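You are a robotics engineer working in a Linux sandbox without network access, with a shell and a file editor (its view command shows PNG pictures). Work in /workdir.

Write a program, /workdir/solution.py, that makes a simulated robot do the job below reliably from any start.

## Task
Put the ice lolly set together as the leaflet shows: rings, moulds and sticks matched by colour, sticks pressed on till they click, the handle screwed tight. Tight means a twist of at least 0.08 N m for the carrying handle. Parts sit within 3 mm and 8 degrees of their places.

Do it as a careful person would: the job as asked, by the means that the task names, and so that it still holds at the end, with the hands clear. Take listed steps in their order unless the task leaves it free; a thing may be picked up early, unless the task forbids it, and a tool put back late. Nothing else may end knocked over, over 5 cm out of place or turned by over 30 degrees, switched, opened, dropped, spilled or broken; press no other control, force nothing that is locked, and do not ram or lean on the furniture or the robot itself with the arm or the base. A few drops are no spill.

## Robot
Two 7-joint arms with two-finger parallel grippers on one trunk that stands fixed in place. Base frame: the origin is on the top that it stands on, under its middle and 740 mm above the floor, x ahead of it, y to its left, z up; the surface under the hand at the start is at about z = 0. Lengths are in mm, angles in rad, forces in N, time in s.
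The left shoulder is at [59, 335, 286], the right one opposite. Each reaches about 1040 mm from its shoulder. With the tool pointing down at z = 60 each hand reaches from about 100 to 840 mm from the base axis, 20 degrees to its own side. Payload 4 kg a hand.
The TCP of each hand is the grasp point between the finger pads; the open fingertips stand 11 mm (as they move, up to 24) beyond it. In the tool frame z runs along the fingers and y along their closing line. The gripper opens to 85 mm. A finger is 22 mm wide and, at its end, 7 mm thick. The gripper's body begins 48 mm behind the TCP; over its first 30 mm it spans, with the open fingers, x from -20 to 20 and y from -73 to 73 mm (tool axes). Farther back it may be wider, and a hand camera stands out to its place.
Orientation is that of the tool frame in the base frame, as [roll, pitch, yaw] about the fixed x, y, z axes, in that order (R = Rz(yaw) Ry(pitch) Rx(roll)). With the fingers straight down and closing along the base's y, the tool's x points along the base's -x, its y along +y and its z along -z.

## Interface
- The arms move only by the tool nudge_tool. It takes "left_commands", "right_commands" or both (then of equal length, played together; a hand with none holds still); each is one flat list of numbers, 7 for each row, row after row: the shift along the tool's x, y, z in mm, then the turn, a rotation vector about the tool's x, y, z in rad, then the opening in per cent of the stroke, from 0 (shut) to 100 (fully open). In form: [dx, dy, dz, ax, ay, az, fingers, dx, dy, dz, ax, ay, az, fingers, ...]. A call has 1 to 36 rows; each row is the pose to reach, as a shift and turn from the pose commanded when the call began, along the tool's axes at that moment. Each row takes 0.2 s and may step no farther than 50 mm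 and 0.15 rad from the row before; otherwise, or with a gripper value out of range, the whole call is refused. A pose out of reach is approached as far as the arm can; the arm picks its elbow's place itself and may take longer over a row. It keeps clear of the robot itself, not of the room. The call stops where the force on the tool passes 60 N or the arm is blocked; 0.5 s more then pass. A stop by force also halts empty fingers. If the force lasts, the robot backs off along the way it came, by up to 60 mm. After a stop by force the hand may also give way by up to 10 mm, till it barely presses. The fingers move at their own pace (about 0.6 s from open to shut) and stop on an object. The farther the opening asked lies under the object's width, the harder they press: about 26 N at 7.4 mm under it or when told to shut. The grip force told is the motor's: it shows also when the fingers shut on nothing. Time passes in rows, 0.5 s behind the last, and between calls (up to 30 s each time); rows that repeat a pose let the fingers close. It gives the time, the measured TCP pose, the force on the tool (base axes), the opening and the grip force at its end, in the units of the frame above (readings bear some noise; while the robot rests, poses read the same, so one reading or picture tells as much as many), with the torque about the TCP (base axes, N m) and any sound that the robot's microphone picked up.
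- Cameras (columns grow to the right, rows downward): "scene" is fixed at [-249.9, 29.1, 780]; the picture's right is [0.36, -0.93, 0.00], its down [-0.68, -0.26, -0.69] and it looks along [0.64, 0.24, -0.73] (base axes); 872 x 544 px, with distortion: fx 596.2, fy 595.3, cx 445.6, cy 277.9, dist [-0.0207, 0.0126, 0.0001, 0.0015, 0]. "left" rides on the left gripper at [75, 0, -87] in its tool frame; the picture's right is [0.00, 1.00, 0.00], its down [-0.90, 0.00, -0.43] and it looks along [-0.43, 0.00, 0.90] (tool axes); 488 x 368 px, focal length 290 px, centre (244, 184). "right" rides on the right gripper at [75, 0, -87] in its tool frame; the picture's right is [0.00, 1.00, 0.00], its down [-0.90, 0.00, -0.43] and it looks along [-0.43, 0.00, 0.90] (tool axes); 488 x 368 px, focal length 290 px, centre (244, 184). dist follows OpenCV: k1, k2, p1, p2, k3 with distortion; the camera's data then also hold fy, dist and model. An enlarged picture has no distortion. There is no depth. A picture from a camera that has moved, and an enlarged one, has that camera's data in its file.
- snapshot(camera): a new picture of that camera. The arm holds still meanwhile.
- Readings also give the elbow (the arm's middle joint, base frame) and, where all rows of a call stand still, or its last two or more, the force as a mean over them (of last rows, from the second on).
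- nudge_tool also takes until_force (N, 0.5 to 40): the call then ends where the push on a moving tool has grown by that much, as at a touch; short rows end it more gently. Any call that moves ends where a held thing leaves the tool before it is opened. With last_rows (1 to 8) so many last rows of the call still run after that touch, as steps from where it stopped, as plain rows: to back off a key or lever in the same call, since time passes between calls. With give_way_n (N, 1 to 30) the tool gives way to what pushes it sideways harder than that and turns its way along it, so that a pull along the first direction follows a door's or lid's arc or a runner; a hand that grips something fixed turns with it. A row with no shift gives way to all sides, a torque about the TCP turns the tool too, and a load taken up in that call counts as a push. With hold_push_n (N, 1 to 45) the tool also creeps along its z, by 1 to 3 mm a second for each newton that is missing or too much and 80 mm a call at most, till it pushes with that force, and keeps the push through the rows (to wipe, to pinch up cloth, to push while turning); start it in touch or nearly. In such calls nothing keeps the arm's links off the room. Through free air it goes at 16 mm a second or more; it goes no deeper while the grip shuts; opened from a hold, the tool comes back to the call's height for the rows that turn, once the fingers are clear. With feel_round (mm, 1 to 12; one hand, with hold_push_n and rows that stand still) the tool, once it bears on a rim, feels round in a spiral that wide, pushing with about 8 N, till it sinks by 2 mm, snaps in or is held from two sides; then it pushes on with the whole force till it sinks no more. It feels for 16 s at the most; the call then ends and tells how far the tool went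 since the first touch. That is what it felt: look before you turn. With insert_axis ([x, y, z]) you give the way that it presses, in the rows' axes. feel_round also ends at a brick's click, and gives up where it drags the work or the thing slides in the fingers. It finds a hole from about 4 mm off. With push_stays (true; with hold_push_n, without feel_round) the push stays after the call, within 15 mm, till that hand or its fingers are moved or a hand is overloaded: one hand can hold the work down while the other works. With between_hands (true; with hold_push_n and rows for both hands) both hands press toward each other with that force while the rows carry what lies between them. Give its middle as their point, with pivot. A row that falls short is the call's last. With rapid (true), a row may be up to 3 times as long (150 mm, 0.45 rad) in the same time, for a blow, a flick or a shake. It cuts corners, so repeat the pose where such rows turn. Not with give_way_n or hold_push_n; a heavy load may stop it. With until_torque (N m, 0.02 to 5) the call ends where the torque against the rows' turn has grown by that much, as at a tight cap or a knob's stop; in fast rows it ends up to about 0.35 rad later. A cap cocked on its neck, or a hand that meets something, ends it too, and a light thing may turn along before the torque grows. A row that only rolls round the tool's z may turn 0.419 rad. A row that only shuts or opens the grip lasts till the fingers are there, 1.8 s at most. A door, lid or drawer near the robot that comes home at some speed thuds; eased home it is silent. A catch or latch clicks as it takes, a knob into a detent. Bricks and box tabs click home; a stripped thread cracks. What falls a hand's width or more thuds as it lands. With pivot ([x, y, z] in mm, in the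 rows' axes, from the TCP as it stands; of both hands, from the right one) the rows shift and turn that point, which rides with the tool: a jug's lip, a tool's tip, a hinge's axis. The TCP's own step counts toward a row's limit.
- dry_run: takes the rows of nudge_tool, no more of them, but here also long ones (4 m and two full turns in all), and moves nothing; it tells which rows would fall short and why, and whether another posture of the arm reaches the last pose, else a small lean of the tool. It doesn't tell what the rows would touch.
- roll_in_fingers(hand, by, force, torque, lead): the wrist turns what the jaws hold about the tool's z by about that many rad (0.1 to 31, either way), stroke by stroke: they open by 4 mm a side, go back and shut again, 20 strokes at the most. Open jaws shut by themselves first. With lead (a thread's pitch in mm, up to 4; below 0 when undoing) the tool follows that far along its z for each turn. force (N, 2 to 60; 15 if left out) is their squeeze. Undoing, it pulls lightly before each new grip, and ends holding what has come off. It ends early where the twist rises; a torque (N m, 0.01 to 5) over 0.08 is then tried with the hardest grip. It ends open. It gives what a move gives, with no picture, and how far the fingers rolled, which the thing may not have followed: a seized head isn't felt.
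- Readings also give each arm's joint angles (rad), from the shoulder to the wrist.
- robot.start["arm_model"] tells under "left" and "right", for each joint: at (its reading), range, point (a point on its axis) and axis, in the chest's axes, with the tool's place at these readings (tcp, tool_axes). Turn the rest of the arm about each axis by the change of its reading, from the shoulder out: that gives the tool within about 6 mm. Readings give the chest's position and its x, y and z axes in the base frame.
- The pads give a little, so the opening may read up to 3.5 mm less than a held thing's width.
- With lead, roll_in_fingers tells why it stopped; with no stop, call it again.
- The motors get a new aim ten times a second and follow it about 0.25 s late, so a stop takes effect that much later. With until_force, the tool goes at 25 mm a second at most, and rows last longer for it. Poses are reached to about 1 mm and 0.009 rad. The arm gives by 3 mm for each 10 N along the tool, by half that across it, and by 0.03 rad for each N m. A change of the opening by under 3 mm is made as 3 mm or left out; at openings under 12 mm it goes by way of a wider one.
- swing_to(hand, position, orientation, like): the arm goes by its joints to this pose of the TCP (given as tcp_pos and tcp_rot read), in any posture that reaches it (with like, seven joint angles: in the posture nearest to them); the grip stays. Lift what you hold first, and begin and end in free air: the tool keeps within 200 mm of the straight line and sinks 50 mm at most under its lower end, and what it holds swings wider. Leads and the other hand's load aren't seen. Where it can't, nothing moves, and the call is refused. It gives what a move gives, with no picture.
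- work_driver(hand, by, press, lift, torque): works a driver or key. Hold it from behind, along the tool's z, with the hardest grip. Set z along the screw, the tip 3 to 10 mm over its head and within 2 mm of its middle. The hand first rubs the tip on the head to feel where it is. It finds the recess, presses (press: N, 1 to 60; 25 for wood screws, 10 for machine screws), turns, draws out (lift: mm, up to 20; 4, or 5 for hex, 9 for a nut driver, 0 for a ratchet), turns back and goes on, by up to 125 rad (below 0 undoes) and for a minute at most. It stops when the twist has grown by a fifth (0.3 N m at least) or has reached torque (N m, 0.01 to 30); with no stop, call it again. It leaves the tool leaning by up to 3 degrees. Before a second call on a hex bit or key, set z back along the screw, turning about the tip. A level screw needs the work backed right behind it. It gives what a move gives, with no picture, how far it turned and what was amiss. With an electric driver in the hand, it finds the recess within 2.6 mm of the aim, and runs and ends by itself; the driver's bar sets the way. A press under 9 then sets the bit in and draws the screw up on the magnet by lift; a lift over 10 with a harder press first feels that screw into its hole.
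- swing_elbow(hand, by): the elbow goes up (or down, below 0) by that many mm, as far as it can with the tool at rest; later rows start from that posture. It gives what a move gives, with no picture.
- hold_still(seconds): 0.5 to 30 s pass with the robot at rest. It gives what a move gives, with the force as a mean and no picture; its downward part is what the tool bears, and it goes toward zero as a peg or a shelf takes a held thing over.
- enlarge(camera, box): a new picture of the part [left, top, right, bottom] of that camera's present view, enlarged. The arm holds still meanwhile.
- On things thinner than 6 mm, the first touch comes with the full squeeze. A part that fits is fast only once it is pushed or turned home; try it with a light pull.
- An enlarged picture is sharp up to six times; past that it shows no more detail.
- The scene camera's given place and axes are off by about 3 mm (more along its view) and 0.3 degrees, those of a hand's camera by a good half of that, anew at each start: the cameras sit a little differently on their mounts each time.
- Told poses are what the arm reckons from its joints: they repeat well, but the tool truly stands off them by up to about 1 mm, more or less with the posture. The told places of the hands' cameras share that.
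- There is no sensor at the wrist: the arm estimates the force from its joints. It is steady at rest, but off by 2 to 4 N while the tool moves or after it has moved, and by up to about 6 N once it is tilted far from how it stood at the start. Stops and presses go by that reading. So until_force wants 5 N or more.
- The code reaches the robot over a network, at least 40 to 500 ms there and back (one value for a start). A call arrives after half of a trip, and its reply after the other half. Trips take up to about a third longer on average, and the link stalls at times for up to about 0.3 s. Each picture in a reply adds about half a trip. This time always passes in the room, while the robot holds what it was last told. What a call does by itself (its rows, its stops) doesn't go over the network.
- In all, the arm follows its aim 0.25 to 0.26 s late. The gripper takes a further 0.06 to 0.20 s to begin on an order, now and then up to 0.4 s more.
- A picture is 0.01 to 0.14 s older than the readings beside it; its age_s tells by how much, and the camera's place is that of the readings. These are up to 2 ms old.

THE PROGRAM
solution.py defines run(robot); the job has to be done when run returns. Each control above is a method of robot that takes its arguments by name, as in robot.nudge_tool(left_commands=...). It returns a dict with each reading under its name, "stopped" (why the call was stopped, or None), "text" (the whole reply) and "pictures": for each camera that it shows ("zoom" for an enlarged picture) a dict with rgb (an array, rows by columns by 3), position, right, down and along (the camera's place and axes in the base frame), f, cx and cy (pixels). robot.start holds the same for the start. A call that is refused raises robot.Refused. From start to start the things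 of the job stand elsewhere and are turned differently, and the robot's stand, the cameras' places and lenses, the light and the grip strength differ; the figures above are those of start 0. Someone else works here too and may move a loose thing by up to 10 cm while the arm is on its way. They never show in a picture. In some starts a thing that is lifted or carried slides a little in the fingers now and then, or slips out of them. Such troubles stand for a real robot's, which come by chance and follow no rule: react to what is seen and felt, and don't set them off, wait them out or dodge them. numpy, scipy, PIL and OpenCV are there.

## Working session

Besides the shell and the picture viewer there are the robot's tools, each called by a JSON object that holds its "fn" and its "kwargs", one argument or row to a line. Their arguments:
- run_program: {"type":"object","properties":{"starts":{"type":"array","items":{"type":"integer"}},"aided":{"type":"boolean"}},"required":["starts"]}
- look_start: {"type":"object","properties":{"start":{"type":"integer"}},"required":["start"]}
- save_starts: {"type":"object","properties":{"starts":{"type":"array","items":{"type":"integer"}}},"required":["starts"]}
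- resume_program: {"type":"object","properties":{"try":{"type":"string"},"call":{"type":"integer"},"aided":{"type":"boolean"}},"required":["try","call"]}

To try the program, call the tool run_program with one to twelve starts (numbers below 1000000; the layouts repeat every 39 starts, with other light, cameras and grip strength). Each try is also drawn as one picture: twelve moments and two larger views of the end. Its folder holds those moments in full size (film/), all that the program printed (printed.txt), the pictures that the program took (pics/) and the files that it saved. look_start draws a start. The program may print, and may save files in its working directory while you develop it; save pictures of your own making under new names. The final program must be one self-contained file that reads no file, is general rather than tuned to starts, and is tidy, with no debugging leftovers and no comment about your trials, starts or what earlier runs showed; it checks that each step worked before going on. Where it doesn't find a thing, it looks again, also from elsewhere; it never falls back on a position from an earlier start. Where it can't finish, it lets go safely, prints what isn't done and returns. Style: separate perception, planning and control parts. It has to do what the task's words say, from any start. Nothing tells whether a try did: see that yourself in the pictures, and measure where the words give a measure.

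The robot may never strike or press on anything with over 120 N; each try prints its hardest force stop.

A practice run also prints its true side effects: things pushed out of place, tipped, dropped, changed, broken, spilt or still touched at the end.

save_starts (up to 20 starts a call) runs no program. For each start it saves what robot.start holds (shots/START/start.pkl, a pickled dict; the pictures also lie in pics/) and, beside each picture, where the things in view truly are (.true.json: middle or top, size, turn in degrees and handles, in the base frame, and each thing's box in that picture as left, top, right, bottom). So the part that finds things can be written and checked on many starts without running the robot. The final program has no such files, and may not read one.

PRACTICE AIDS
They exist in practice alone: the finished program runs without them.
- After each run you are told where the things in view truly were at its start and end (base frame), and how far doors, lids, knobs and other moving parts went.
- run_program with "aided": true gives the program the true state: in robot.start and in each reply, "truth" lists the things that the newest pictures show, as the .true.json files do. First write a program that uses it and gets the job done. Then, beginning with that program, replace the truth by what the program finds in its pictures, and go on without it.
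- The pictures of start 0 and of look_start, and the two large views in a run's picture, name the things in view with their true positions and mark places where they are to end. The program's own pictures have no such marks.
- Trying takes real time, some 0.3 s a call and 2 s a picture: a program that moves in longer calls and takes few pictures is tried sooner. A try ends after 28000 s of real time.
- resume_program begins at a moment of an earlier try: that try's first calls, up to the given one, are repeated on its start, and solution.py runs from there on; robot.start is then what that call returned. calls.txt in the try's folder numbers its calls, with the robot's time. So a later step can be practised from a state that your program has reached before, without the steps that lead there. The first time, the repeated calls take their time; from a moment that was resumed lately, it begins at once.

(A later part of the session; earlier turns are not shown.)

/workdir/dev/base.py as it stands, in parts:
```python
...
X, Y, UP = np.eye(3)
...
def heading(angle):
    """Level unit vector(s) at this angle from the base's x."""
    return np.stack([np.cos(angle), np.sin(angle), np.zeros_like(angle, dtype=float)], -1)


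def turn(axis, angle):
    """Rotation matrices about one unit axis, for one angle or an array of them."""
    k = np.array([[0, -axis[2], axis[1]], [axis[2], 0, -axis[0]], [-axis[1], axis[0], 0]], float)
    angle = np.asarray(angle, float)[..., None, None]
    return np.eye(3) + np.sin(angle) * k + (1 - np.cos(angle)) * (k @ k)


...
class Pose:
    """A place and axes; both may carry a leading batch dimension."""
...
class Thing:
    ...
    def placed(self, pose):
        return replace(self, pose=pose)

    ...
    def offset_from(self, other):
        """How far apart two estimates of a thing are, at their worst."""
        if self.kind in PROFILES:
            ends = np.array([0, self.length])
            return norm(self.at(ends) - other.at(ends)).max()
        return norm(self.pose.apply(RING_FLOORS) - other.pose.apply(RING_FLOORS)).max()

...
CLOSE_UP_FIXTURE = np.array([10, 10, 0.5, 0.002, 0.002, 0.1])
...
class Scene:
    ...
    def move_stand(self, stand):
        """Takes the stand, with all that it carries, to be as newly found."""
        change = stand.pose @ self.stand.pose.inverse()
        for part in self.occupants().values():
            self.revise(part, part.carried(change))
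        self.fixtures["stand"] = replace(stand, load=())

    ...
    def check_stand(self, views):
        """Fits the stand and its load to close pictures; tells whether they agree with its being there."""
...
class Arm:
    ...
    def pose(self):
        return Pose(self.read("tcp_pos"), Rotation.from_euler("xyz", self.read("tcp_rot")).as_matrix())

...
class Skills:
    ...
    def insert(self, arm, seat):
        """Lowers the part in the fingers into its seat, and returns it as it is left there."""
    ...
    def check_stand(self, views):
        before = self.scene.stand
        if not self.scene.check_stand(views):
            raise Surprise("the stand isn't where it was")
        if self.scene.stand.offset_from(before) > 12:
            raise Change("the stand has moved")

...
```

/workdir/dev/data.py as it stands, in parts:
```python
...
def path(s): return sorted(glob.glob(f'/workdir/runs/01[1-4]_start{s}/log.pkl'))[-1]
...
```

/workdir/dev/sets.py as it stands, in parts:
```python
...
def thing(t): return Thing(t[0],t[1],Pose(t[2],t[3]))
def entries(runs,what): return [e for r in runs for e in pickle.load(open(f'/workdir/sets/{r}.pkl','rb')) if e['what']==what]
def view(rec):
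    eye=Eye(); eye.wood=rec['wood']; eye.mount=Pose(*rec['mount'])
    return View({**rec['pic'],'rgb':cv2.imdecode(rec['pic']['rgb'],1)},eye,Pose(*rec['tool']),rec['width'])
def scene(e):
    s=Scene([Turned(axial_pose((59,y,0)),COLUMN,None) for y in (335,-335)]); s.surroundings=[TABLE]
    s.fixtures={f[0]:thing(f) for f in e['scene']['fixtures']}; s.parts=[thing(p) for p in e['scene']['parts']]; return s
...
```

```bash
cd /workdir && export OMP_NUM_THREADS=1 OPENBLAS_NUM_THREADS=1; cat > dev/t53.py <<'E'
import sys,glob; sys.path.insert(0,'dev')
from sets import *
V={'loose':CLOSE_UP_FIXTURE,'t.35':np.array([.35,.35,.25,.002,.002,.004]),'t.25':np.array([.25,.25,.2,.002,.002,.003])}
rng=np.random.default_rng(0)
for run in sys.argv[1:]:
    E=[e for e in entries([run],'stand') if e['caller']=='check_stand'][:26]; out={k:[] for k in V}
    for e1,e2 in zip(E,E[1:]):
        if len(e2['views'])!=2: continue
        a=rng.uniform(0,6.3); st=thing(e1['thing']); bad=st.placed(Pose(st.pose.pos+5*heading(a),turn(UP,rng.choice([-.04,.04]))@st.pose.rot)); vs=[view(r) for r in e2['views']]
        for k,spread in V.items():
            B.CLOSE_UP_FIXTURE=spread; r=[]
            for prior in (st,bad):
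                s=scene(e1); s.move_stand(prior); s.check_stand(vs[:1]); ok=s.check_stand(vs); r.append(s.stand)
            out[k].append(r[0].offset_from(r[1]) if ok else -1)
    for k,o in out.items(): print(run,k,np.round(o,1))
E
(python3 dev/t53.py 023_start52 023_start67 > /tmp/a.txt 2>&1 & python3 dev/t53.py 023_start61 023_start45 > /tmp/b.txt 2>&1; wait); cat /tmp/a.txt /tmp/b.txt
```

```text
023_start52 loose [0. 0. 0. 0. 0. 0. 0. 0. 0. 0. 0. 0.]
023_start52 t.35 [1.7 1.9 0.8 2.1 2.2 0.5 1.  1.3 1.6 1.  2.3 1.2]
023_start52 t.25 [ 4.6 -1.   2.1 -1.  -1.   2.   3.1  3.1  3.8  3.5  6.7  2.3]
023_start67 loose [0.  0.  0.  0.  0.  0.  0.  0.  0.1 0.  0.  0.1 0. ]
023_start67 t.35 [2.4 0.7 0.9 1.1 1.8 4.6 0.8 1.4 4.5 1.8 2.6 8.  2.1]
023_start67 t.25 [-1.   2.9  3.5  3.  -1.   7.   2.3 -1.   5.6  4.7 -1.   7.8  5.8]
023_start61 loose [0.  0.  0.  0.  0.  0.1 0.  0.  0.1 0.  0.  0.  0. ]
023_start61 t.35 [-1.   1.4  1.2  1.3  1.1  3.1  2.1  0.7  2.4  1.8  3.4  6.5  3.2]
023_start61 t.25 [-1.  -1.   5.  -1.  -1.  -1.  -1.   1.9  4.4  4.7 -1.   6.8 -1. ]
023_start45 loose [0.1 0.  0.  0.  0.  0.  0.  0.  0.  0.  0.  0. ]
023_start45 t.35 [1.4 4.2 4.1 1.5 0.5 0.4 0.5 0.5 0.7 1.3 2.4 2.8]
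023_start45 t.25 [-1.  -1.  -1.   3.7  2.3  2.6  4.1  2.8  2.2  4.  -1.  -1. ]
```

```bash
cd /workdir; wc -l src/*; cat src/00_head.py src/10_shapes.py src/20_view.py
```

```text
   128 src/00_head.py
   323 src/10_shapes.py
   212 src/20_view.py
   305 src/30_find.py
   154 src/35_scene.py
   104 src/40_kin.py
   107 src/50_route.py
   152 src/52_holds.py
   274 src/54_plan.py
   124 src/60_arm.py
   357 src/70_skills.py
   105 src/80_job.py
  2345 total
"""Puts the ice lolly set together: moulds into the rings, sticks onto the moulds, handle onto the stud.

The file runs from the bottom layer up: geometry, shapes, perception, planning, control, the job.
Lengths are in mm, angles in rad, forces in N, torques in N m; places are in the robot's base frame.
"""
import itertools
from contextlib import contextmanager, suppress
from dataclasses import dataclass, replace
from functools import cache, cached_property
from typing import NamedTuple

import cv2
import numpy as np
from scipy import ndimage
from scipy.sparse.csgraph import dijkstra
from scipy.spatial.transform import Rotation

HANDS = ("left", "right")
COLOURS = ("blue", "green", "red")
X, Y, UP = np.eye(3)


# ======================================================================================
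# Geometry
# ======================================================================================

def norm(v):
    return np.linalg.norm(v, axis=-1)


def unit(v):
    v = np.asarray(v, float)
    return v / np.maximum(norm(v), 1e-9)[..., None]


def wrap(angle):
    return (angle + np.pi) % (2 * np.pi) - np.pi


def ramp(value, zero, one):
    return np.clip((value - zero) / (one - zero), 0, 1)


def heading(angle):
    """Level unit vector(s) at this angle from the base's x."""
    return np.stack([np.cos(angle), np.sin(angle), np.zeros_like(angle, dtype=float)], -1)


def turn(axis, angle):
    """Rotation matrices about one unit axis, for one angle or an array of them."""
    k = np.array([[0, -axis[2], axis[1]], [axis[2], 0, -axis[0]], [-axis[1], axis[0], 0]], float)
    angle = np.asarray(angle, float)[..., None, None]
    return np.eye(3) + np.sin(angle) * k + (1 - np.cos(angle)) * (k @ k)


def from_rotvec(v):
    return Rotation.from_rotvec(v).as_matrix()


def to_rotvec(rot):
    return Rotation.from_matrix(rot).as_rotvec()


def angle_between(a, b):
    return float(np.arccos(np.clip(unit(a) @ unit(b), -1, 1)))


def rotation_onto(a, b):
    """The smallest rotation that takes direction a to direction b."""
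    return from_rotvec(unit(np.cross(a, b)) * angle_between(a, b))


def frame_about(axis):
    """Frame(s) whose z is this axis and whose y is level."""
    side = unit(np.cross(UP, axis) + 1e-6 * Y)
    return np.stack([np.cross(side, axis), side, axis], -1)


def pointing_down(yaw):
    """Tool axes with the fingers straight down and the camera's side towards this yaw."""
    return np.column_stack([heading(yaw), np.cross(-UP, heading(yaw)), -UP])


@dataclass
class Pose:
    """A place and axes; both may carry a leading batch dimension."""
    pos: np.ndarray
    rot: np.ndarray

    def __getitem__(self, index):
        return Pose(self.pos[index], self.rot[index])

    def __matmul__(self, other):
        return Pose(self.pos + (self.rot @ other.pos[..., None])[..., 0], self.rot @ other.rot)

    def inverse(self):
        back = np.swapaxes(self.rot, -1, -2)
        return Pose(-(back @ self.pos[..., None])[..., 0], back)

    def apply(self, points):
        """Points (K, 3) given in these axes, in the outer frame: (..., K, 3)."""
        return points @ np.swapaxes(self.rot, -1, -2) + self.pos[..., None, :]

    def local(self, points):
        """Points of the outer frame in these axes."""
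        return (points - self.pos) @ self.rot

    def local_columns(self, points):
        """As local, but quicker for many points (3, N) of single precision."""
        return np.float32(self.rot.T) @ (points - np.float32(self.pos)[:, None])

    def shifted(self, by):
        return Pose(self.pos + by, self.rot)

    def backed(self, by):
        """Drawn back along its own z."""
        return Pose(self.pos - by * self.rot[..., 2], self.rot)


ORIGIN = Pose(np.zeros(3), np.eye(3))


def flat_pose(x, y, yaw):
    return Pose(np.stack([x, y, np.zeros_like(x, dtype=float)], -1), turn(UP, yaw))


def axial_pose(foot, axis=UP):
    return Pose(np.asarray(foot, float), frame_about(unit(axis)))


# ======================================================================================
# Solids. Each tells its distance from points (3, N), and its outline as seen from an eye:
# points on it, with outward normals that stand square to the line of sight.
# ======================================================================================

OUTLINE_STEP = 2.5


@dataclass(eq=False)
class Box:
    """Its outline is that of its +z face."""
    pose: Pose
    half: np.ndarray
    tint: str = "pale"

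    @classmethod
    def spanning(cls, low, high, frame=ORIGIN, tint="pale"):
        low, high = np.array(low, float), np.array(high, float)
        return cls(frame @ ORIGIN.shifted((low + high) / 2), (high - low) / 2, tint)

    @property
    def bounds(self):
        return self.pose.pos, norm(self.half)

    def distance(self, points):
        over = np.abs(self.pose.local_columns(points)) - self.half[:, None].astype(np.float32)
        return np.sqrt((np.maximum(over, 0) ** 2).sum(0)) + np.minimum(over.max(0), 0)

    def corners(self):
        return self.pose.apply(self.half * list(itertools.product((-1, 1), repeat=3)))

    def outline(self, eye):
        points, normals = [], []
        for out, along in ((X, Y), (-X, Y), (Y, X), (-Y, X)):
            span = self.half @ along
            edge = self.half * (out + UP) + np.arange(4 - span, span - 3, 2 * OUTLINE_STEP)[:, None] * along
            normal = unit(np.cross(along, edge - self.pose.local(eye)))
            points.append(edge)
            normals.append(normal * np.sign(normal @ out)[:, None])
        return self.pose.apply(np.vstack(points)), np.vstack(normals) @ self.pose.rot.T


class Profile:
    """The side view of a turned body: corners (height, radius) from its foot to its top."""

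    CELL, BORDER = 0.25, 30.0

    def __init__(self, *corners):
        self.corners = np.array([(corners[0][0], 0), *corners, (corners[-1][0], 0)], float)
        self.length, self.radius = self.corners.max(0)
        heights = np.arange(-self.BORDER, self.length + self.BORDER, self.CELL)[:, None]
        inside = np.arange(0, self.radius + self.BORDER, self.CELL) < self.radius_at(heights)
        self.field = self.CELL * (ndimage.distance_transform_edt(~inside) - ndimage.distance_transform_edt(inside))
        self.field -= np.sign(self.field) * self.CELL / 2

    def radius_at(self, height):
        return np.interp(height, *self.corners.T, left=0, right=0)

    def distance(self, height, radius):
        row, column = (height + self.BORDER) / self.CELL, radius / self.CELL
        near_row, near_column = np.clip(row, 0, len(self.field) - 1), np.minimum(column, self.field.shape[1] - 1)
        beyond = self.CELL * np.sqrt((row - near_row) ** 2 + (column - near_column) ** 2)
        return self.field[(near_row + 0.5).astype(int), (near_column + 0.5).astype(int)] + beyond

    @cached_property
    def slopes(self):
        """The outward normal of each side, as its angle above the level."""
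        rise, spread = np.diff(self.corners, axis=0).T
        return np.arctan2(-spread, rise)

    @cached_property
    def rims(self):
        """Samples round the corners: height, radius, azimuth, and the range of their normals' slopes."""
        return np.array([(height, radius, azimuth, low, high)
                         for (height, radius), low, high in zip(self.corners[1:], self.slopes, self.slopes[1:])
                         for azimuth in np.linspace(0, 2 * np.pi, int(2 * np.pi * radius / OUTLINE_STEP), False)]).T

    @cached_property
    def flanks(self):
        """Samples along the sides: height, radius and their normals' slope."""
        return np.array([(*(a + (b - a) * (height - a[0]) / (b[0] - a[0])), slope)
                         for a, b, slope in zip(self.corners, self.corners[1:], self.slopes)
                         for height in np.arange(a[0] + 1, b[0], OUTLINE_STEP)]).T

    def outline(self, eye):
        height, radius, slope = self.flanks
        facing = (radius + np.tan(slope) * (height - eye[2])) / max(np.hypot(*eye[:2]), 1e-6)
        edge_on = np.abs(facing) < 1
        samples = [np.array([height[edge_on], radius[edge_on],
                             np.arctan2(eye[1], eye[0]) + side * np.arccos(facing[edge_on]), slope[edge_on]])
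                   for side in (-1, 1)]
        height, radius, azimuth, low, high = self.rims
        slope = np.arctan((heading(azimuth) @ eye - radius) / (height - eye[2] + 1e-6))
        samples.append(np.array([height, radius, azimuth, slope])[:, (low <= slope) & (slope <= high)])
        height, radius, azimuth, slope = np.hstack(samples)[..., None]
        out = heading(azimuth[:, 0])
        return radius * out + height * UP, np.cos(slope) * out + np.sin(slope) * UP


@dataclass(eq=False)
class Turned:
    pose: Pose
    profile: Profile
    tint: str = "pale"

    @property
    def bounds(self):
        half = self.profile.length / 2
        return self.pose.pos + half * self.pose.rot[:, 2], np.hypot(half, self.profile.radius)

    def distance(self, points):
        x, y, z = self.pose.local_columns(points)
        return self.profile.distance(z, np.sqrt(x * x + y * y))

    def outline(self, eye):
        points, normals = self.profile.outline(self.pose.local(eye))
        return self.pose.apply(points), normals @ self.pose.rot.T


@dataclass(eq=False)
class Balls:
    centres: np.ndarray
    radii: np.ndarray
    tint = None

    @cached_property
    def bounds(self):
        middle = self.centres.mean(0)
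        return middle, (norm(self.centres - middle) + self.radii).max()

    def distance(self, points):
        squares = (points ** 2).sum(0) - 2 * self.centres @ points + (self.centres ** 2).sum(-1)[:, None]
        return (np.sqrt(np.maximum(squares, 0)) - self.radii[:, None]).min(0)


def gaps(solids, centres, radii=0.0, far=40.0):
    """The gap from each sphere (..., 3) to the nearest solid, capped at far."""
    points = np.ascontiguousarray(centres.reshape(-1, 3).T, np.float32)
    sizes = np.broadcast_to(np.float32(radii), centres.shape[:-1]).ravel()
    gap = np.full(len(sizes), far, np.float32)
    if len(sizes):
        low, high, largest, squares = points.min(1), points.max(1), sizes.max(), (points ** 2).sum(0)
        for solid in solids:
            middle, reach = solid.bounds
            within = reach + far + largest
            if norm(middle - np.clip(middle, low, high)) < within:
                near = slice(None) if reach > 200 else np.flatnonzero(
                    squares - np.float32(2 * middle) @ points < np.float32(within ** 2 - middle @ middle))
                gap[near] = np.minimum(gap[near], solid.distance(points[:, near]) - sizes[near])
    return gap.reshape(centres.shape[:-1])


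# ======================================================================================
# The shapes of the set, of the things round it and of the robot
# ======================================================================================

PROFILES = {
    "mould": Profile((0, 12.7), (1.5, 14.2), (30, 14.2), (62, 17.9), (78, 17.9)),
    "stick": Profile((0, 2.8), (2, 4.25), (49, 4.25), (49, 14.6), (53, 14.6), (53, 20.5), (55.5, 21), (57.5, 20.4),
                     (58, 7.5), (92, 7.5), (95, 4.6)),
    "handle": Profile((0, 10), (16, 10), (34, 7), (105, 7), (111, 15.6), (127, 15.6), (132, 12)),
}
COUNTS = {"mould": 2, "stick": 2, "handle": 1}    # of each colour
STAND_FLOOR, RING_TOP, BOSS_TOP, STUD_TOP = 10.0, 36.0, 30.0, 44.0
RING_COLOURS = ("red", "green", "blue") * 2       # anticlockwise from the stand's own x
RING_FLOORS = 60 * heading(np.arange(6) * np.pi / 3) + STAND_FLOOR * UP
RING = Profile((0, 19), (RING_TOP - STAND_FLOOR, 19))
STICK_SEAT = 25.0                                 # a clicked stick's foot above its mould's foot
THREAD_START, THREAD_PITCH = 35.0, 1.25           # the handle's foot where it meets the thread


def panel(foot, top, width, tint):
    """A card that leans from a foot line to a top line, both along x; its +z face is on the -y side."""
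    foot, top = np.array(foot, float), np.array(top, float)
    slope = unit(top - foot)
    frame = Pose(foot, np.column_stack([X, slope, np.cross(X, slope)]))
    return Box.spanning((-width / 2, 0, -4), (width / 2, norm(top - foot), 0), frame, tint)


# Solids without a tint are kept clear of, but not looked for.
FIXTURES = {
    "stand": [Turned(ORIGIN, Profile((0, 88), (STAND_FLOOR, 88))),
              Turned(ORIGIN, Profile((0, 12), (BOSS_TOP, 10), (BOSS_TOP, 4), (STUD_TOP, 4)), None),
              *(Turned(axial_pose(floor), RING, colour) for floor, colour in zip(RING_FLOORS, RING_COLOURS))],
    "leaflet": [panel((0, -96.5, 1), (0, 58.5, 265), 420, "pale"), panel((0, 92.5, 0), (0, 58.5, 262), 420, None),
                Box.spanning((-205, -75, 0), (205, 85, 25), tint=None)],
    "stick board": [Box.spanning((-100, -115, 0), (100, 115, 8)),
                    *(Box.spanning((x - 17, -100, 8), (x + 17, 100, 60)) for x in (0, -70)),
                    Box.spanning((62, -4, 8), (70, 4, 22), tint=None)],
    "mould board": [Box.spanning((-72, -110, 8), (72, 110, 24)), Box.spanning((-75, -115, 0), (75, 115, 8))],
}
# The holes and pegs that hold a part upright: where its foot stands, and how far it must rise to come free.
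SOCKETS = {
    ("mould", "mould board"): (np.array([(x, y, 8) for x in (-36, 36) for y in (-70, 0, 70)], float), 16.0),
    ("stick", "stick board"): (np.array([(x, y, 11) for x in (-70, 0) for y in (-70, 0, 70)], float), 49.0),
    ("handle", "stick board"): (np.array([(66, 0, 8)], float), 14.0),
    ("mould", "stand"): (RING_FLOORS, RING_TOP - STAND_FLOOR),
    ("stick", "stand"): (RING_FLOORS + STICK_SEAT * UP, 53.0),
    ("handle", "stand"): (np.array([BOSS_TOP * UP]), STUD_TOP - BOSS_TOP),
}


@dataclass(eq=False)
class Thing:
    """A fixture or a part; a part's z runs along it, from its foot."""
    kind: str
    colour: str
    pose: Pose
    support: float = 0.0          # the share of its outline that the pictures bear out
    load: tuple = ()              # parts that move with a fixture, in its frame

    @property
    def name(self):
        return f"{self.colour} {self.kind}" if self.colour in COLOURS else self.kind

    @property
    def length(self):
        return PROFILES[self.kind].length if self.kind in PROFILES else 0.0

    @property
    def axis(self):
        return self.pose.rot[:, 2]

    def at(self, height):
        return self.pose.pos + np.multiply.outer(height, self.axis)

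    @property
    def middle(self):
        return self.at(self.length / 2)

    def placed(self, pose):
        return replace(self, pose=pose)

    def carried(self, by):
        """The thing as it stands when the frame that it is given in has this pose."""
< truncated lines 380-386 >
...(ends)).max()
        return norm(self.pose.apply(RING_FLOORS) - other.pose.apply(RING_FLOORS)).max()

    @cached_property
    def solids(self):
        if self.kind in PROFILES:
            return [Turned(self.pose, PROFILES[self.kind], self.colour)]
        return [replace(solid, pose=self.pose @ solid.pose) for solid in FIXTURES[self.kind] + solids_of(self.load)]

    def skin(self):
        return self.pose.apply(skin_points(self.kind))


@cache
def skin_points(kind):
    """Points all over a part's surface, in its own frame."""
    profile = PROFILES[kind]
    heights = np.arange(4, profile.length, 8.0)
    rings = [*profile.corners[1:-1], *zip(heights, profile.radius_at(heights))]
    return np.vstack([radius * heading(np.linspace(0, 2 * np.pi, int(radius / 2) + 4, False)) + height * UP
                      for height, radius in rings])


def sockets(kind, fixture):
    return fixture.pose.apply(SOCKETS.get((kind, fixture.kind), [np.zeros((0, 3))])[0])


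def holder_of(part, fixtures):
    """The fixture in whose socket a part stands, or None."""
    for fixture in fixtures:
        leeway = (8, 8, 13 if fixture.kind == "stand" else 22)
        if part.axis[2] > 0.93 and (norm((sockets(part.kind, fixture) - part.pose.pos) / leeway) < 1).any():
            return fixture
    return None


def solids_of(things):
    return [solid for thing in things for solid in thing.solids]


TABLE = Box.spanning((-2000, -2000, -400), (2000, 2000, 0), tint=None)
# The mast between the arms: its foot, bracket and pole.
MAST = [Turned(ORIGIN, Profile((0, 48), (70, 48)), None), Box.spanning((-50, -30, 70), (84, 30, 118), tint=None),
        Box.spanning((-30, -30, 0), (30, 30, 900), axial_pose((10, 0, 100), (-0.18, 0, 1)), None)]
COLUMN = Profile((0, 54), (336, 54))              # an arm's fixed first link

STROKE = 85.0


def fingertip(width):
    """How far the fingertips stand beyond the TCP at this opening."""
    return float(np.interp(width, (0, 17, 38, 60, 85), (24, 23.5, 22, 18.5, 11)))


def finger_balls(width):
    """Spheres (x, y, z, radius in the tool frame) that fill the finger on the +y side, and its linkage."""
    tip, pad = fingertip(width), width / 2
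    knuckle = np.array([pad + 22, tip - 50])
    crank = np.array([np.interp(width, (0, 38, 85), (53, 60, 62)), np.interp(width, (0, 38, 85), (-63, -73, -87))])
    finger = [(x, pad + 3, tip - 3, 3.3) for x in (-7.7, 0, 7.7)]
    finger += [(x, pad + y, tip - 1, 1.2) for x in (-9.8, 9.8) for y in (1.2, 5.3)]
    finger += [(x, pad + 3, tip - z, 3) for x in (-8, 8) for z in (9, 16, 23, 30)]
    finger += [(x, pad + 7, tip - z, 7) for x in (-3, 3) for z in (12, 22, 32)]
    linkage = [(x, pad + 9, tip - 44, 9) for x in (-6, 6)]
    linkage += [(x, *(knuckle + (crank - knuckle) * t), 8.5) for x in (-6, 6) for t in (0, 0.33, 0.67, 1)]
    linkage += [(x, (pad + 7) * (1 - t) + 13 * t, (tip - 44) * (1 - t) - 78 * t, 8) for x in (-12, 12) for t in (0.25, 0.6)]
    return np.array(finger), np.array(linkage)


@cache
def gripper_balls(width):
    """Spheres that fill the gripper, its camera and the wrist, in the tool frame: centres and radii."""
    finger = np.vstack(finger_balls(width))
    rows = [*finger, *finger * (1, -1, 1, 1), (0, 0, -67, 20), (0, -23, -85, 21), (0, 23, -85, 21)]
    rows += [(*(26 * heading(a)[:2]), -115, 15) for a in np.arange(8) * np.pi / 4]
    rows += [(0, 0, z, 41) for z in (-140, -170, -200, -230)] + [(0, 0, z, 48) for z in (-265, -305)]
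    rows += [(-42, 0, -96, 19), (-42, 0, -110, 19), (82, 0, -100, 20), (54, 0, -114, 9)]
    rows += [(62, y, -152, 15) for y in (-33, -11, 11, 33)] + [(42, y, -152, 15) for y in (-33, 33)]
    rows = np.array(rows, float)
    return rows[:, :3], rows[:, 3]


# ======================================================================================
# Perception: pictures
# ======================================================================================

TINTS = (*COLOURS, "pale")


def chroma(rgb):
    """Two measures that shade hardly changes: red against green, and how bluish a pixel is.

    Wood, card and white plastic differ in the second alone."""
    red, green, blue = cv2.split(np.log(cv2.GaussianBlur(rgb, (0, 0), 0.7) + 6))
    return red - green + 0.47 * (blue - green), blue - green


class Eye:
    """What is learnt about a hand's camera: how it sees the table's wood, and how it sits on its mount."""

    def __init__(self):
        self.wood = None
        self.mount = ORIGIN

    def balance(self, views):
        measures = np.array([chroma(view.rgb[:len(view.rgb) * 3 // 5]) for view in views])
        self.wood = float(np.median(measures[:, 0])), float(np.percentile(measures[:, 1], 35))


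class View:
    """One picture of a hand's camera."""

    def __init__(self, picture, eye, tool, width):
        self.eye, self.rgb = eye, picture["rgb"].astype(np.float32)
        axes = np.column_stack([picture[name] for name in ("right", "down", "along")])
        self.told = Pose(np.array(picture["position"], float), Rotation.from_matrix(axes).as_matrix())
        self.focal, self.centre = picture["f"], np.array([picture["cx"], picture["cy"]]) - 0.5
        self.open = self.beside_fingers(tool, width)

    @property
    def camera(self):
        return self.told @ self.eye.mount

    def project(self, points):
        local = self.camera.local(points)
        return self.centre + self.focal * local[..., :2] / np.maximum(local[..., 2:], 1)

    def beside_fingers(self, tool, width):
        """The pixels that the hand's own fingers don't hide."""
        mask = np.ones(self.rgb.shape[:2], np.float32)
        corners = np.array(list(itertools.product((-1, 1), repeat=3)))
        for balls in finger_balls(width):
            points = (balls[:, None, :3] + (balls[:, None, 3:] + 0.7) * corners).reshape(-1, 3)
            for side in (1, -1):
                self.blank(mask, tool.apply(points * (1, side, 1)))
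        return mask

    def blank(self, mask, points):
        """Sets the mask to 0 where the hull of these points is."""
        if len(points):
            cv2.fillConvexPoly(mask, cv2.convexHull(np.clip(self.project(points), -2e4, 2e4).astype(np.int32)), 0)

    def beside(self, solids, margin=0.0):
        """The pixels that these turned solids don't cover."""
        mask, circle = np.ones_like(self.open), heading(np.arange(24) * np.pi / 12)
        for solid in solids:
            rings = [solid.pose.apply((radius + margin) * circle + height * UP) for height, radius in solid.profile.corners]
            for points in map(np.vstack, zip(rings, rings[1:])):
                self.blank(mask, points[self.camera.local(points)[:, 2] > 20])
        return mask

    @cached_property
    def tints(self):
        """How much each pixel has of each tint. Pale runs from the table's wood, at 0, to white, at 1."""
        ruddy, bluish = (measure - wood for measure, wood in zip(chroma(self.rgb), self.eye.wood))
        light = np.log(cv2.GaussianBlur(self.rgb[..., 1], (0, 0), 0.7) + 6)
        dark = np.clip(np.median(light[:len(light) * 3 // 5]) - light, 0, 0.8)
        blue = ramp(bluish + 0.3 * dark, 0.44, 0.66) * ramp(ruddy, 0.2, 0.1)      # its flanks mirror the wood
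        green = ramp(ruddy, -0.08, -0.32) * ramp(bluish, 0.55, 0.35)
        red = ramp(ruddy, 0.08, 0.3)
        pale = np.clip(bluish / 0.4, -0.2, 1) * np.maximum(1 - blue - green - red, 0)
        return np.dstack([blue, green, red, pale]).astype(np.float32)

    def sample(self, image, points):
        """The image's values at points (N, K, 3); 0 outside it."""
        return cv2.remap(image, self.project(points).astype(np.float32), None, cv2.INTER_LINEAR)

    def covers(self, points):
        return self.sample(self.open, points[None])[0] > 0.99


# ======================================================================================
# Perception: fitting shapes to the edges in pictures
# ======================================================================================

@dataclass
class Edges:
    """Points on a thing's outline, and how far along their normals one picture has the edge."""
    points: np.ndarray
    normals: np.ndarray
    offsets: np.ndarray
    contrasts: np.ndarray
    pixel: float                  # a pixel's size at the thing


def open_outline(solid, view, others):
    """The part of a solid's outline that is in the picture, isn't hidden and has another tint behind it."""
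    eye = view.camera.pos
    points, normals = solid.outline(eye)
    keep = view.covers(points) if len(points) else np.zeros(0, bool)
    points, normals = points[keep], normals[keep]
    starts, sights = (points + 0.9 * normals)[:, None], unit(points - eye)[:, None]
    before = starts - sights * np.geomspace(3, 240, 40)[:, None]
    keep = gaps([other for other in others if other is not solid], before, far=1).min(-1, initial=1) > 0.3
    if isinstance(solid, Turned):
        alike = [other for other in others if other is not solid and other.tint == solid.tint != "pale"]
        keep &= gaps([solid], starts + sights * np.sinh(np.linspace(-2, 2, 51))[:, None] * 25, far=1).min(-1, initial=1) > 0.3
        keep &= gaps(alike, starts + sights * np.arange(-6, 250, 6)[:, None], far=3).min(-1, initial=3) > 1.5
    return points[keep], normals[keep]


def plain_contrast(view, probes, normals, pixel):
    """The steps in brightness, of either sign, that run along an outline; in shade, pale things show by these alone."""
    along = np.cross(normals, unit(probes[:, 0] - view.camera.pos))[:, None] * 2 * pixel
    light = [np.log(view.sample(view.rgb, probes + side * along) + 10) for side in (-1, 1)]
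    first, second = (shade[:, 2:-6] - shade[:, 6:-2] for shade in light)
    return 0.4 * ramp(norm(first + second) - norm(first - second), 0.08, 0.32)


def find_edges(solid, view, others, reach):
    """Looks up to reach mm to either side of the outline for a step from the solid's tint to another."""
    points, normals = open_outline(solid, view, others)
    if len(points) < 3:
        return None
    pixel = np.median(view.camera.local(points)[:, 2]) / view.focal
    step = max(pixel / 2, reach / 16)
    count = int(reach / step) + 2
    offsets = np.arange(-count - 4, count + 5) * step
    probes = points[:, None] + offsets[:, None] * normals[:, None]
    tint, rgb = view.sample(view.tints, probes)[..., TINTS.index(solid.tint)], view.sample(view.rgb, probes)
    contrast = np.clip((tint[:, :-8] - tint[:, 8:]) * (3 if solid.tint == "pale" else 1), 0, 1)
    if solid.tint == "pale":
        contrast = np.maximum(contrast, plain_contrast(view, probes, normals, pixel))
    steepness = norm(rgb[:, 5:-3] - rgb[:, 3:-5])
    in_view = view.sample(view.open, probes)
    merit = steepness * contrast * (1 - 0.4 * (offsets[4:-4] / offsets[-5]) ** 2) * in_view[:, :-8] * in_view[:, 8:]
    rows, best = np.arange(len(points)), merit[:, 1:-1].argmax(1) + 1
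    low, peak, high = (steepness[rows, best + k] for k in (-1, 0, 1))
    shift = np.clip((high - low) / np.maximum(2 * (2 * peak - low - high), 1e-3), -1, 1)
    return Edges(points, normals, offsets[best + 4] + shift * step, contrast[rows, best], pixel)


def twist_rows(edges, about, axes):
    """How each edge point moves along its normal with a shift and a turn about a point, in these axes."""
    return np.hstack([edges.normals @ axes, np.cross(edges.points - about, edges.normals) @ axes])


def twisted(pose, twist, about, axes):
    spin = from_rotvec(axes @ twist[3:])
    return Pose(about + spin @ (pose.pos - about) + axes @ twist[:3], spin @ pose.rot)


# How far a first estimate may be off: shifts and turns, one standard deviation each.
LOOSE = np.array([10, 10, 10, 0.3, 0.3, 0.3])
ON_THE_TABLE = np.array([10, 10, 0.15, 1e-4, 1e-4, 0.1])
CLOSE_UP_FIXTURE = np.array([10, 10, 0.5, 0.002, 0.002, 0.1])
CLOSE_UP_STANDING = np.array([6, 6, 0.7, 0.015, 0.015, 0.015])
CLOSE_UP_LYING = np.array([6, 6, 1.2, 0.04, 0.04, 0.1])
IN_ITS_SEAT = np.array([0.7, 0.7, 2, 0.005, 0.005, 0.005])
IN_THE_FINGERS = np.array([1, 0.8, 1, 0.015, 0.02, 0.02])         # these two in the tool's axes
SLID_IN_THE_FINGERS = np.array([3, 0.8, 3, 0.015, 0.06, 0.02])
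SWELL = 0.3                       # how much fatter or thinner than it is a thing may look
MOUNT = np.array([1.2, 1.2, 1.8, 0.003, 0.003, 0.003])


def fit(things, views, around=(), reaches=(7, 4, 2.5), spread=None, axes=ORIGIN.rot, eyes=()):
    """The things, moved until their outlines lie on the pictures' edges.

    around are the solids that may hide them. The mounts of the eyes named are set right as well."""
    if not things:
        return []
    spreads = [(LOOSE if thing.kind in PROFILES else ON_THE_TABLE) if spread is None else spread for thing in things]
    stiffness = np.concatenate([*spreads, *[MOUNT] * len(eyes), np.full(len(things), SWELL)]) ** -2.0
    moved = np.zeros(len(stiffness))
    for reach in reaches:
        others, found = [*around, *solids_of(things)], []
        for (index, thing), view in itertools.product(enumerate(things), views):
            for edges in filter(None, (find_edges(solid, view, others, reach) for solid in thing.solids if solid.tint)):
                rows = np.zeros((len(edges.points), len(things) + len(eyes), 6))
                rows[:, index] = twist_rows(edges, thing.middle, axes)
                if view.eye in eyes:
                    rows[:, len(things) + eyes.index(view.eye)] = -twist_rows(edges, view.camera.pos, view.camera.rot)
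                found.append((rows.reshape(len(rows), -1), edges.offsets, edges.contrasts,
                              np.full(len(rows), 0.3 + 0.7 * edges.pixel), np.full(len(rows), index)))
        if not found:
            return [replace(thing, support=0.0) for thing in things]
        rows, offsets, contrasts, noise, owners = map(np.concatenate, zip(*found))
        rows = np.hstack([rows, np.eye(len(things))[owners]])
        change, moved[-len(things):] = np.zeros(len(moved)), 0
        for tolerance in np.geomspace(reach / 1.5, reach / 5, 6):
            weights = contrasts / noise ** 2 / (1 + ((offsets - rows @ change) / tolerance) ** 2) ** 2
            change = np.linalg.solve(rows.T @ (rows * weights[:, None]) + np.diag(stiffness),
                                     rows.T @ (weights * offsets) - stiffness * moved)
        moved += change
        borne_out = (np.abs(offsets - rows @ change) < 0.4 + 1.1 * noise) * ramp(contrasts, 0.1, 0.4)
        twists = change[:-len(things)].reshape(-1, 6)
        things = [replace(thing, pose=twisted(thing.pose, twist, thing.middle, axes),
                          support=borne_out[owners == index].sum() / ((owners == index).sum() + 8))
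                  for (index, thing), twist in zip(enumerate(things), twists)]
        for eye, twist in zip(eyes, twists[len(things):]):
            eye.mount = eye.mount @ Pose(twist[:3], from_rotvec(twist[3:]))
    return things
```

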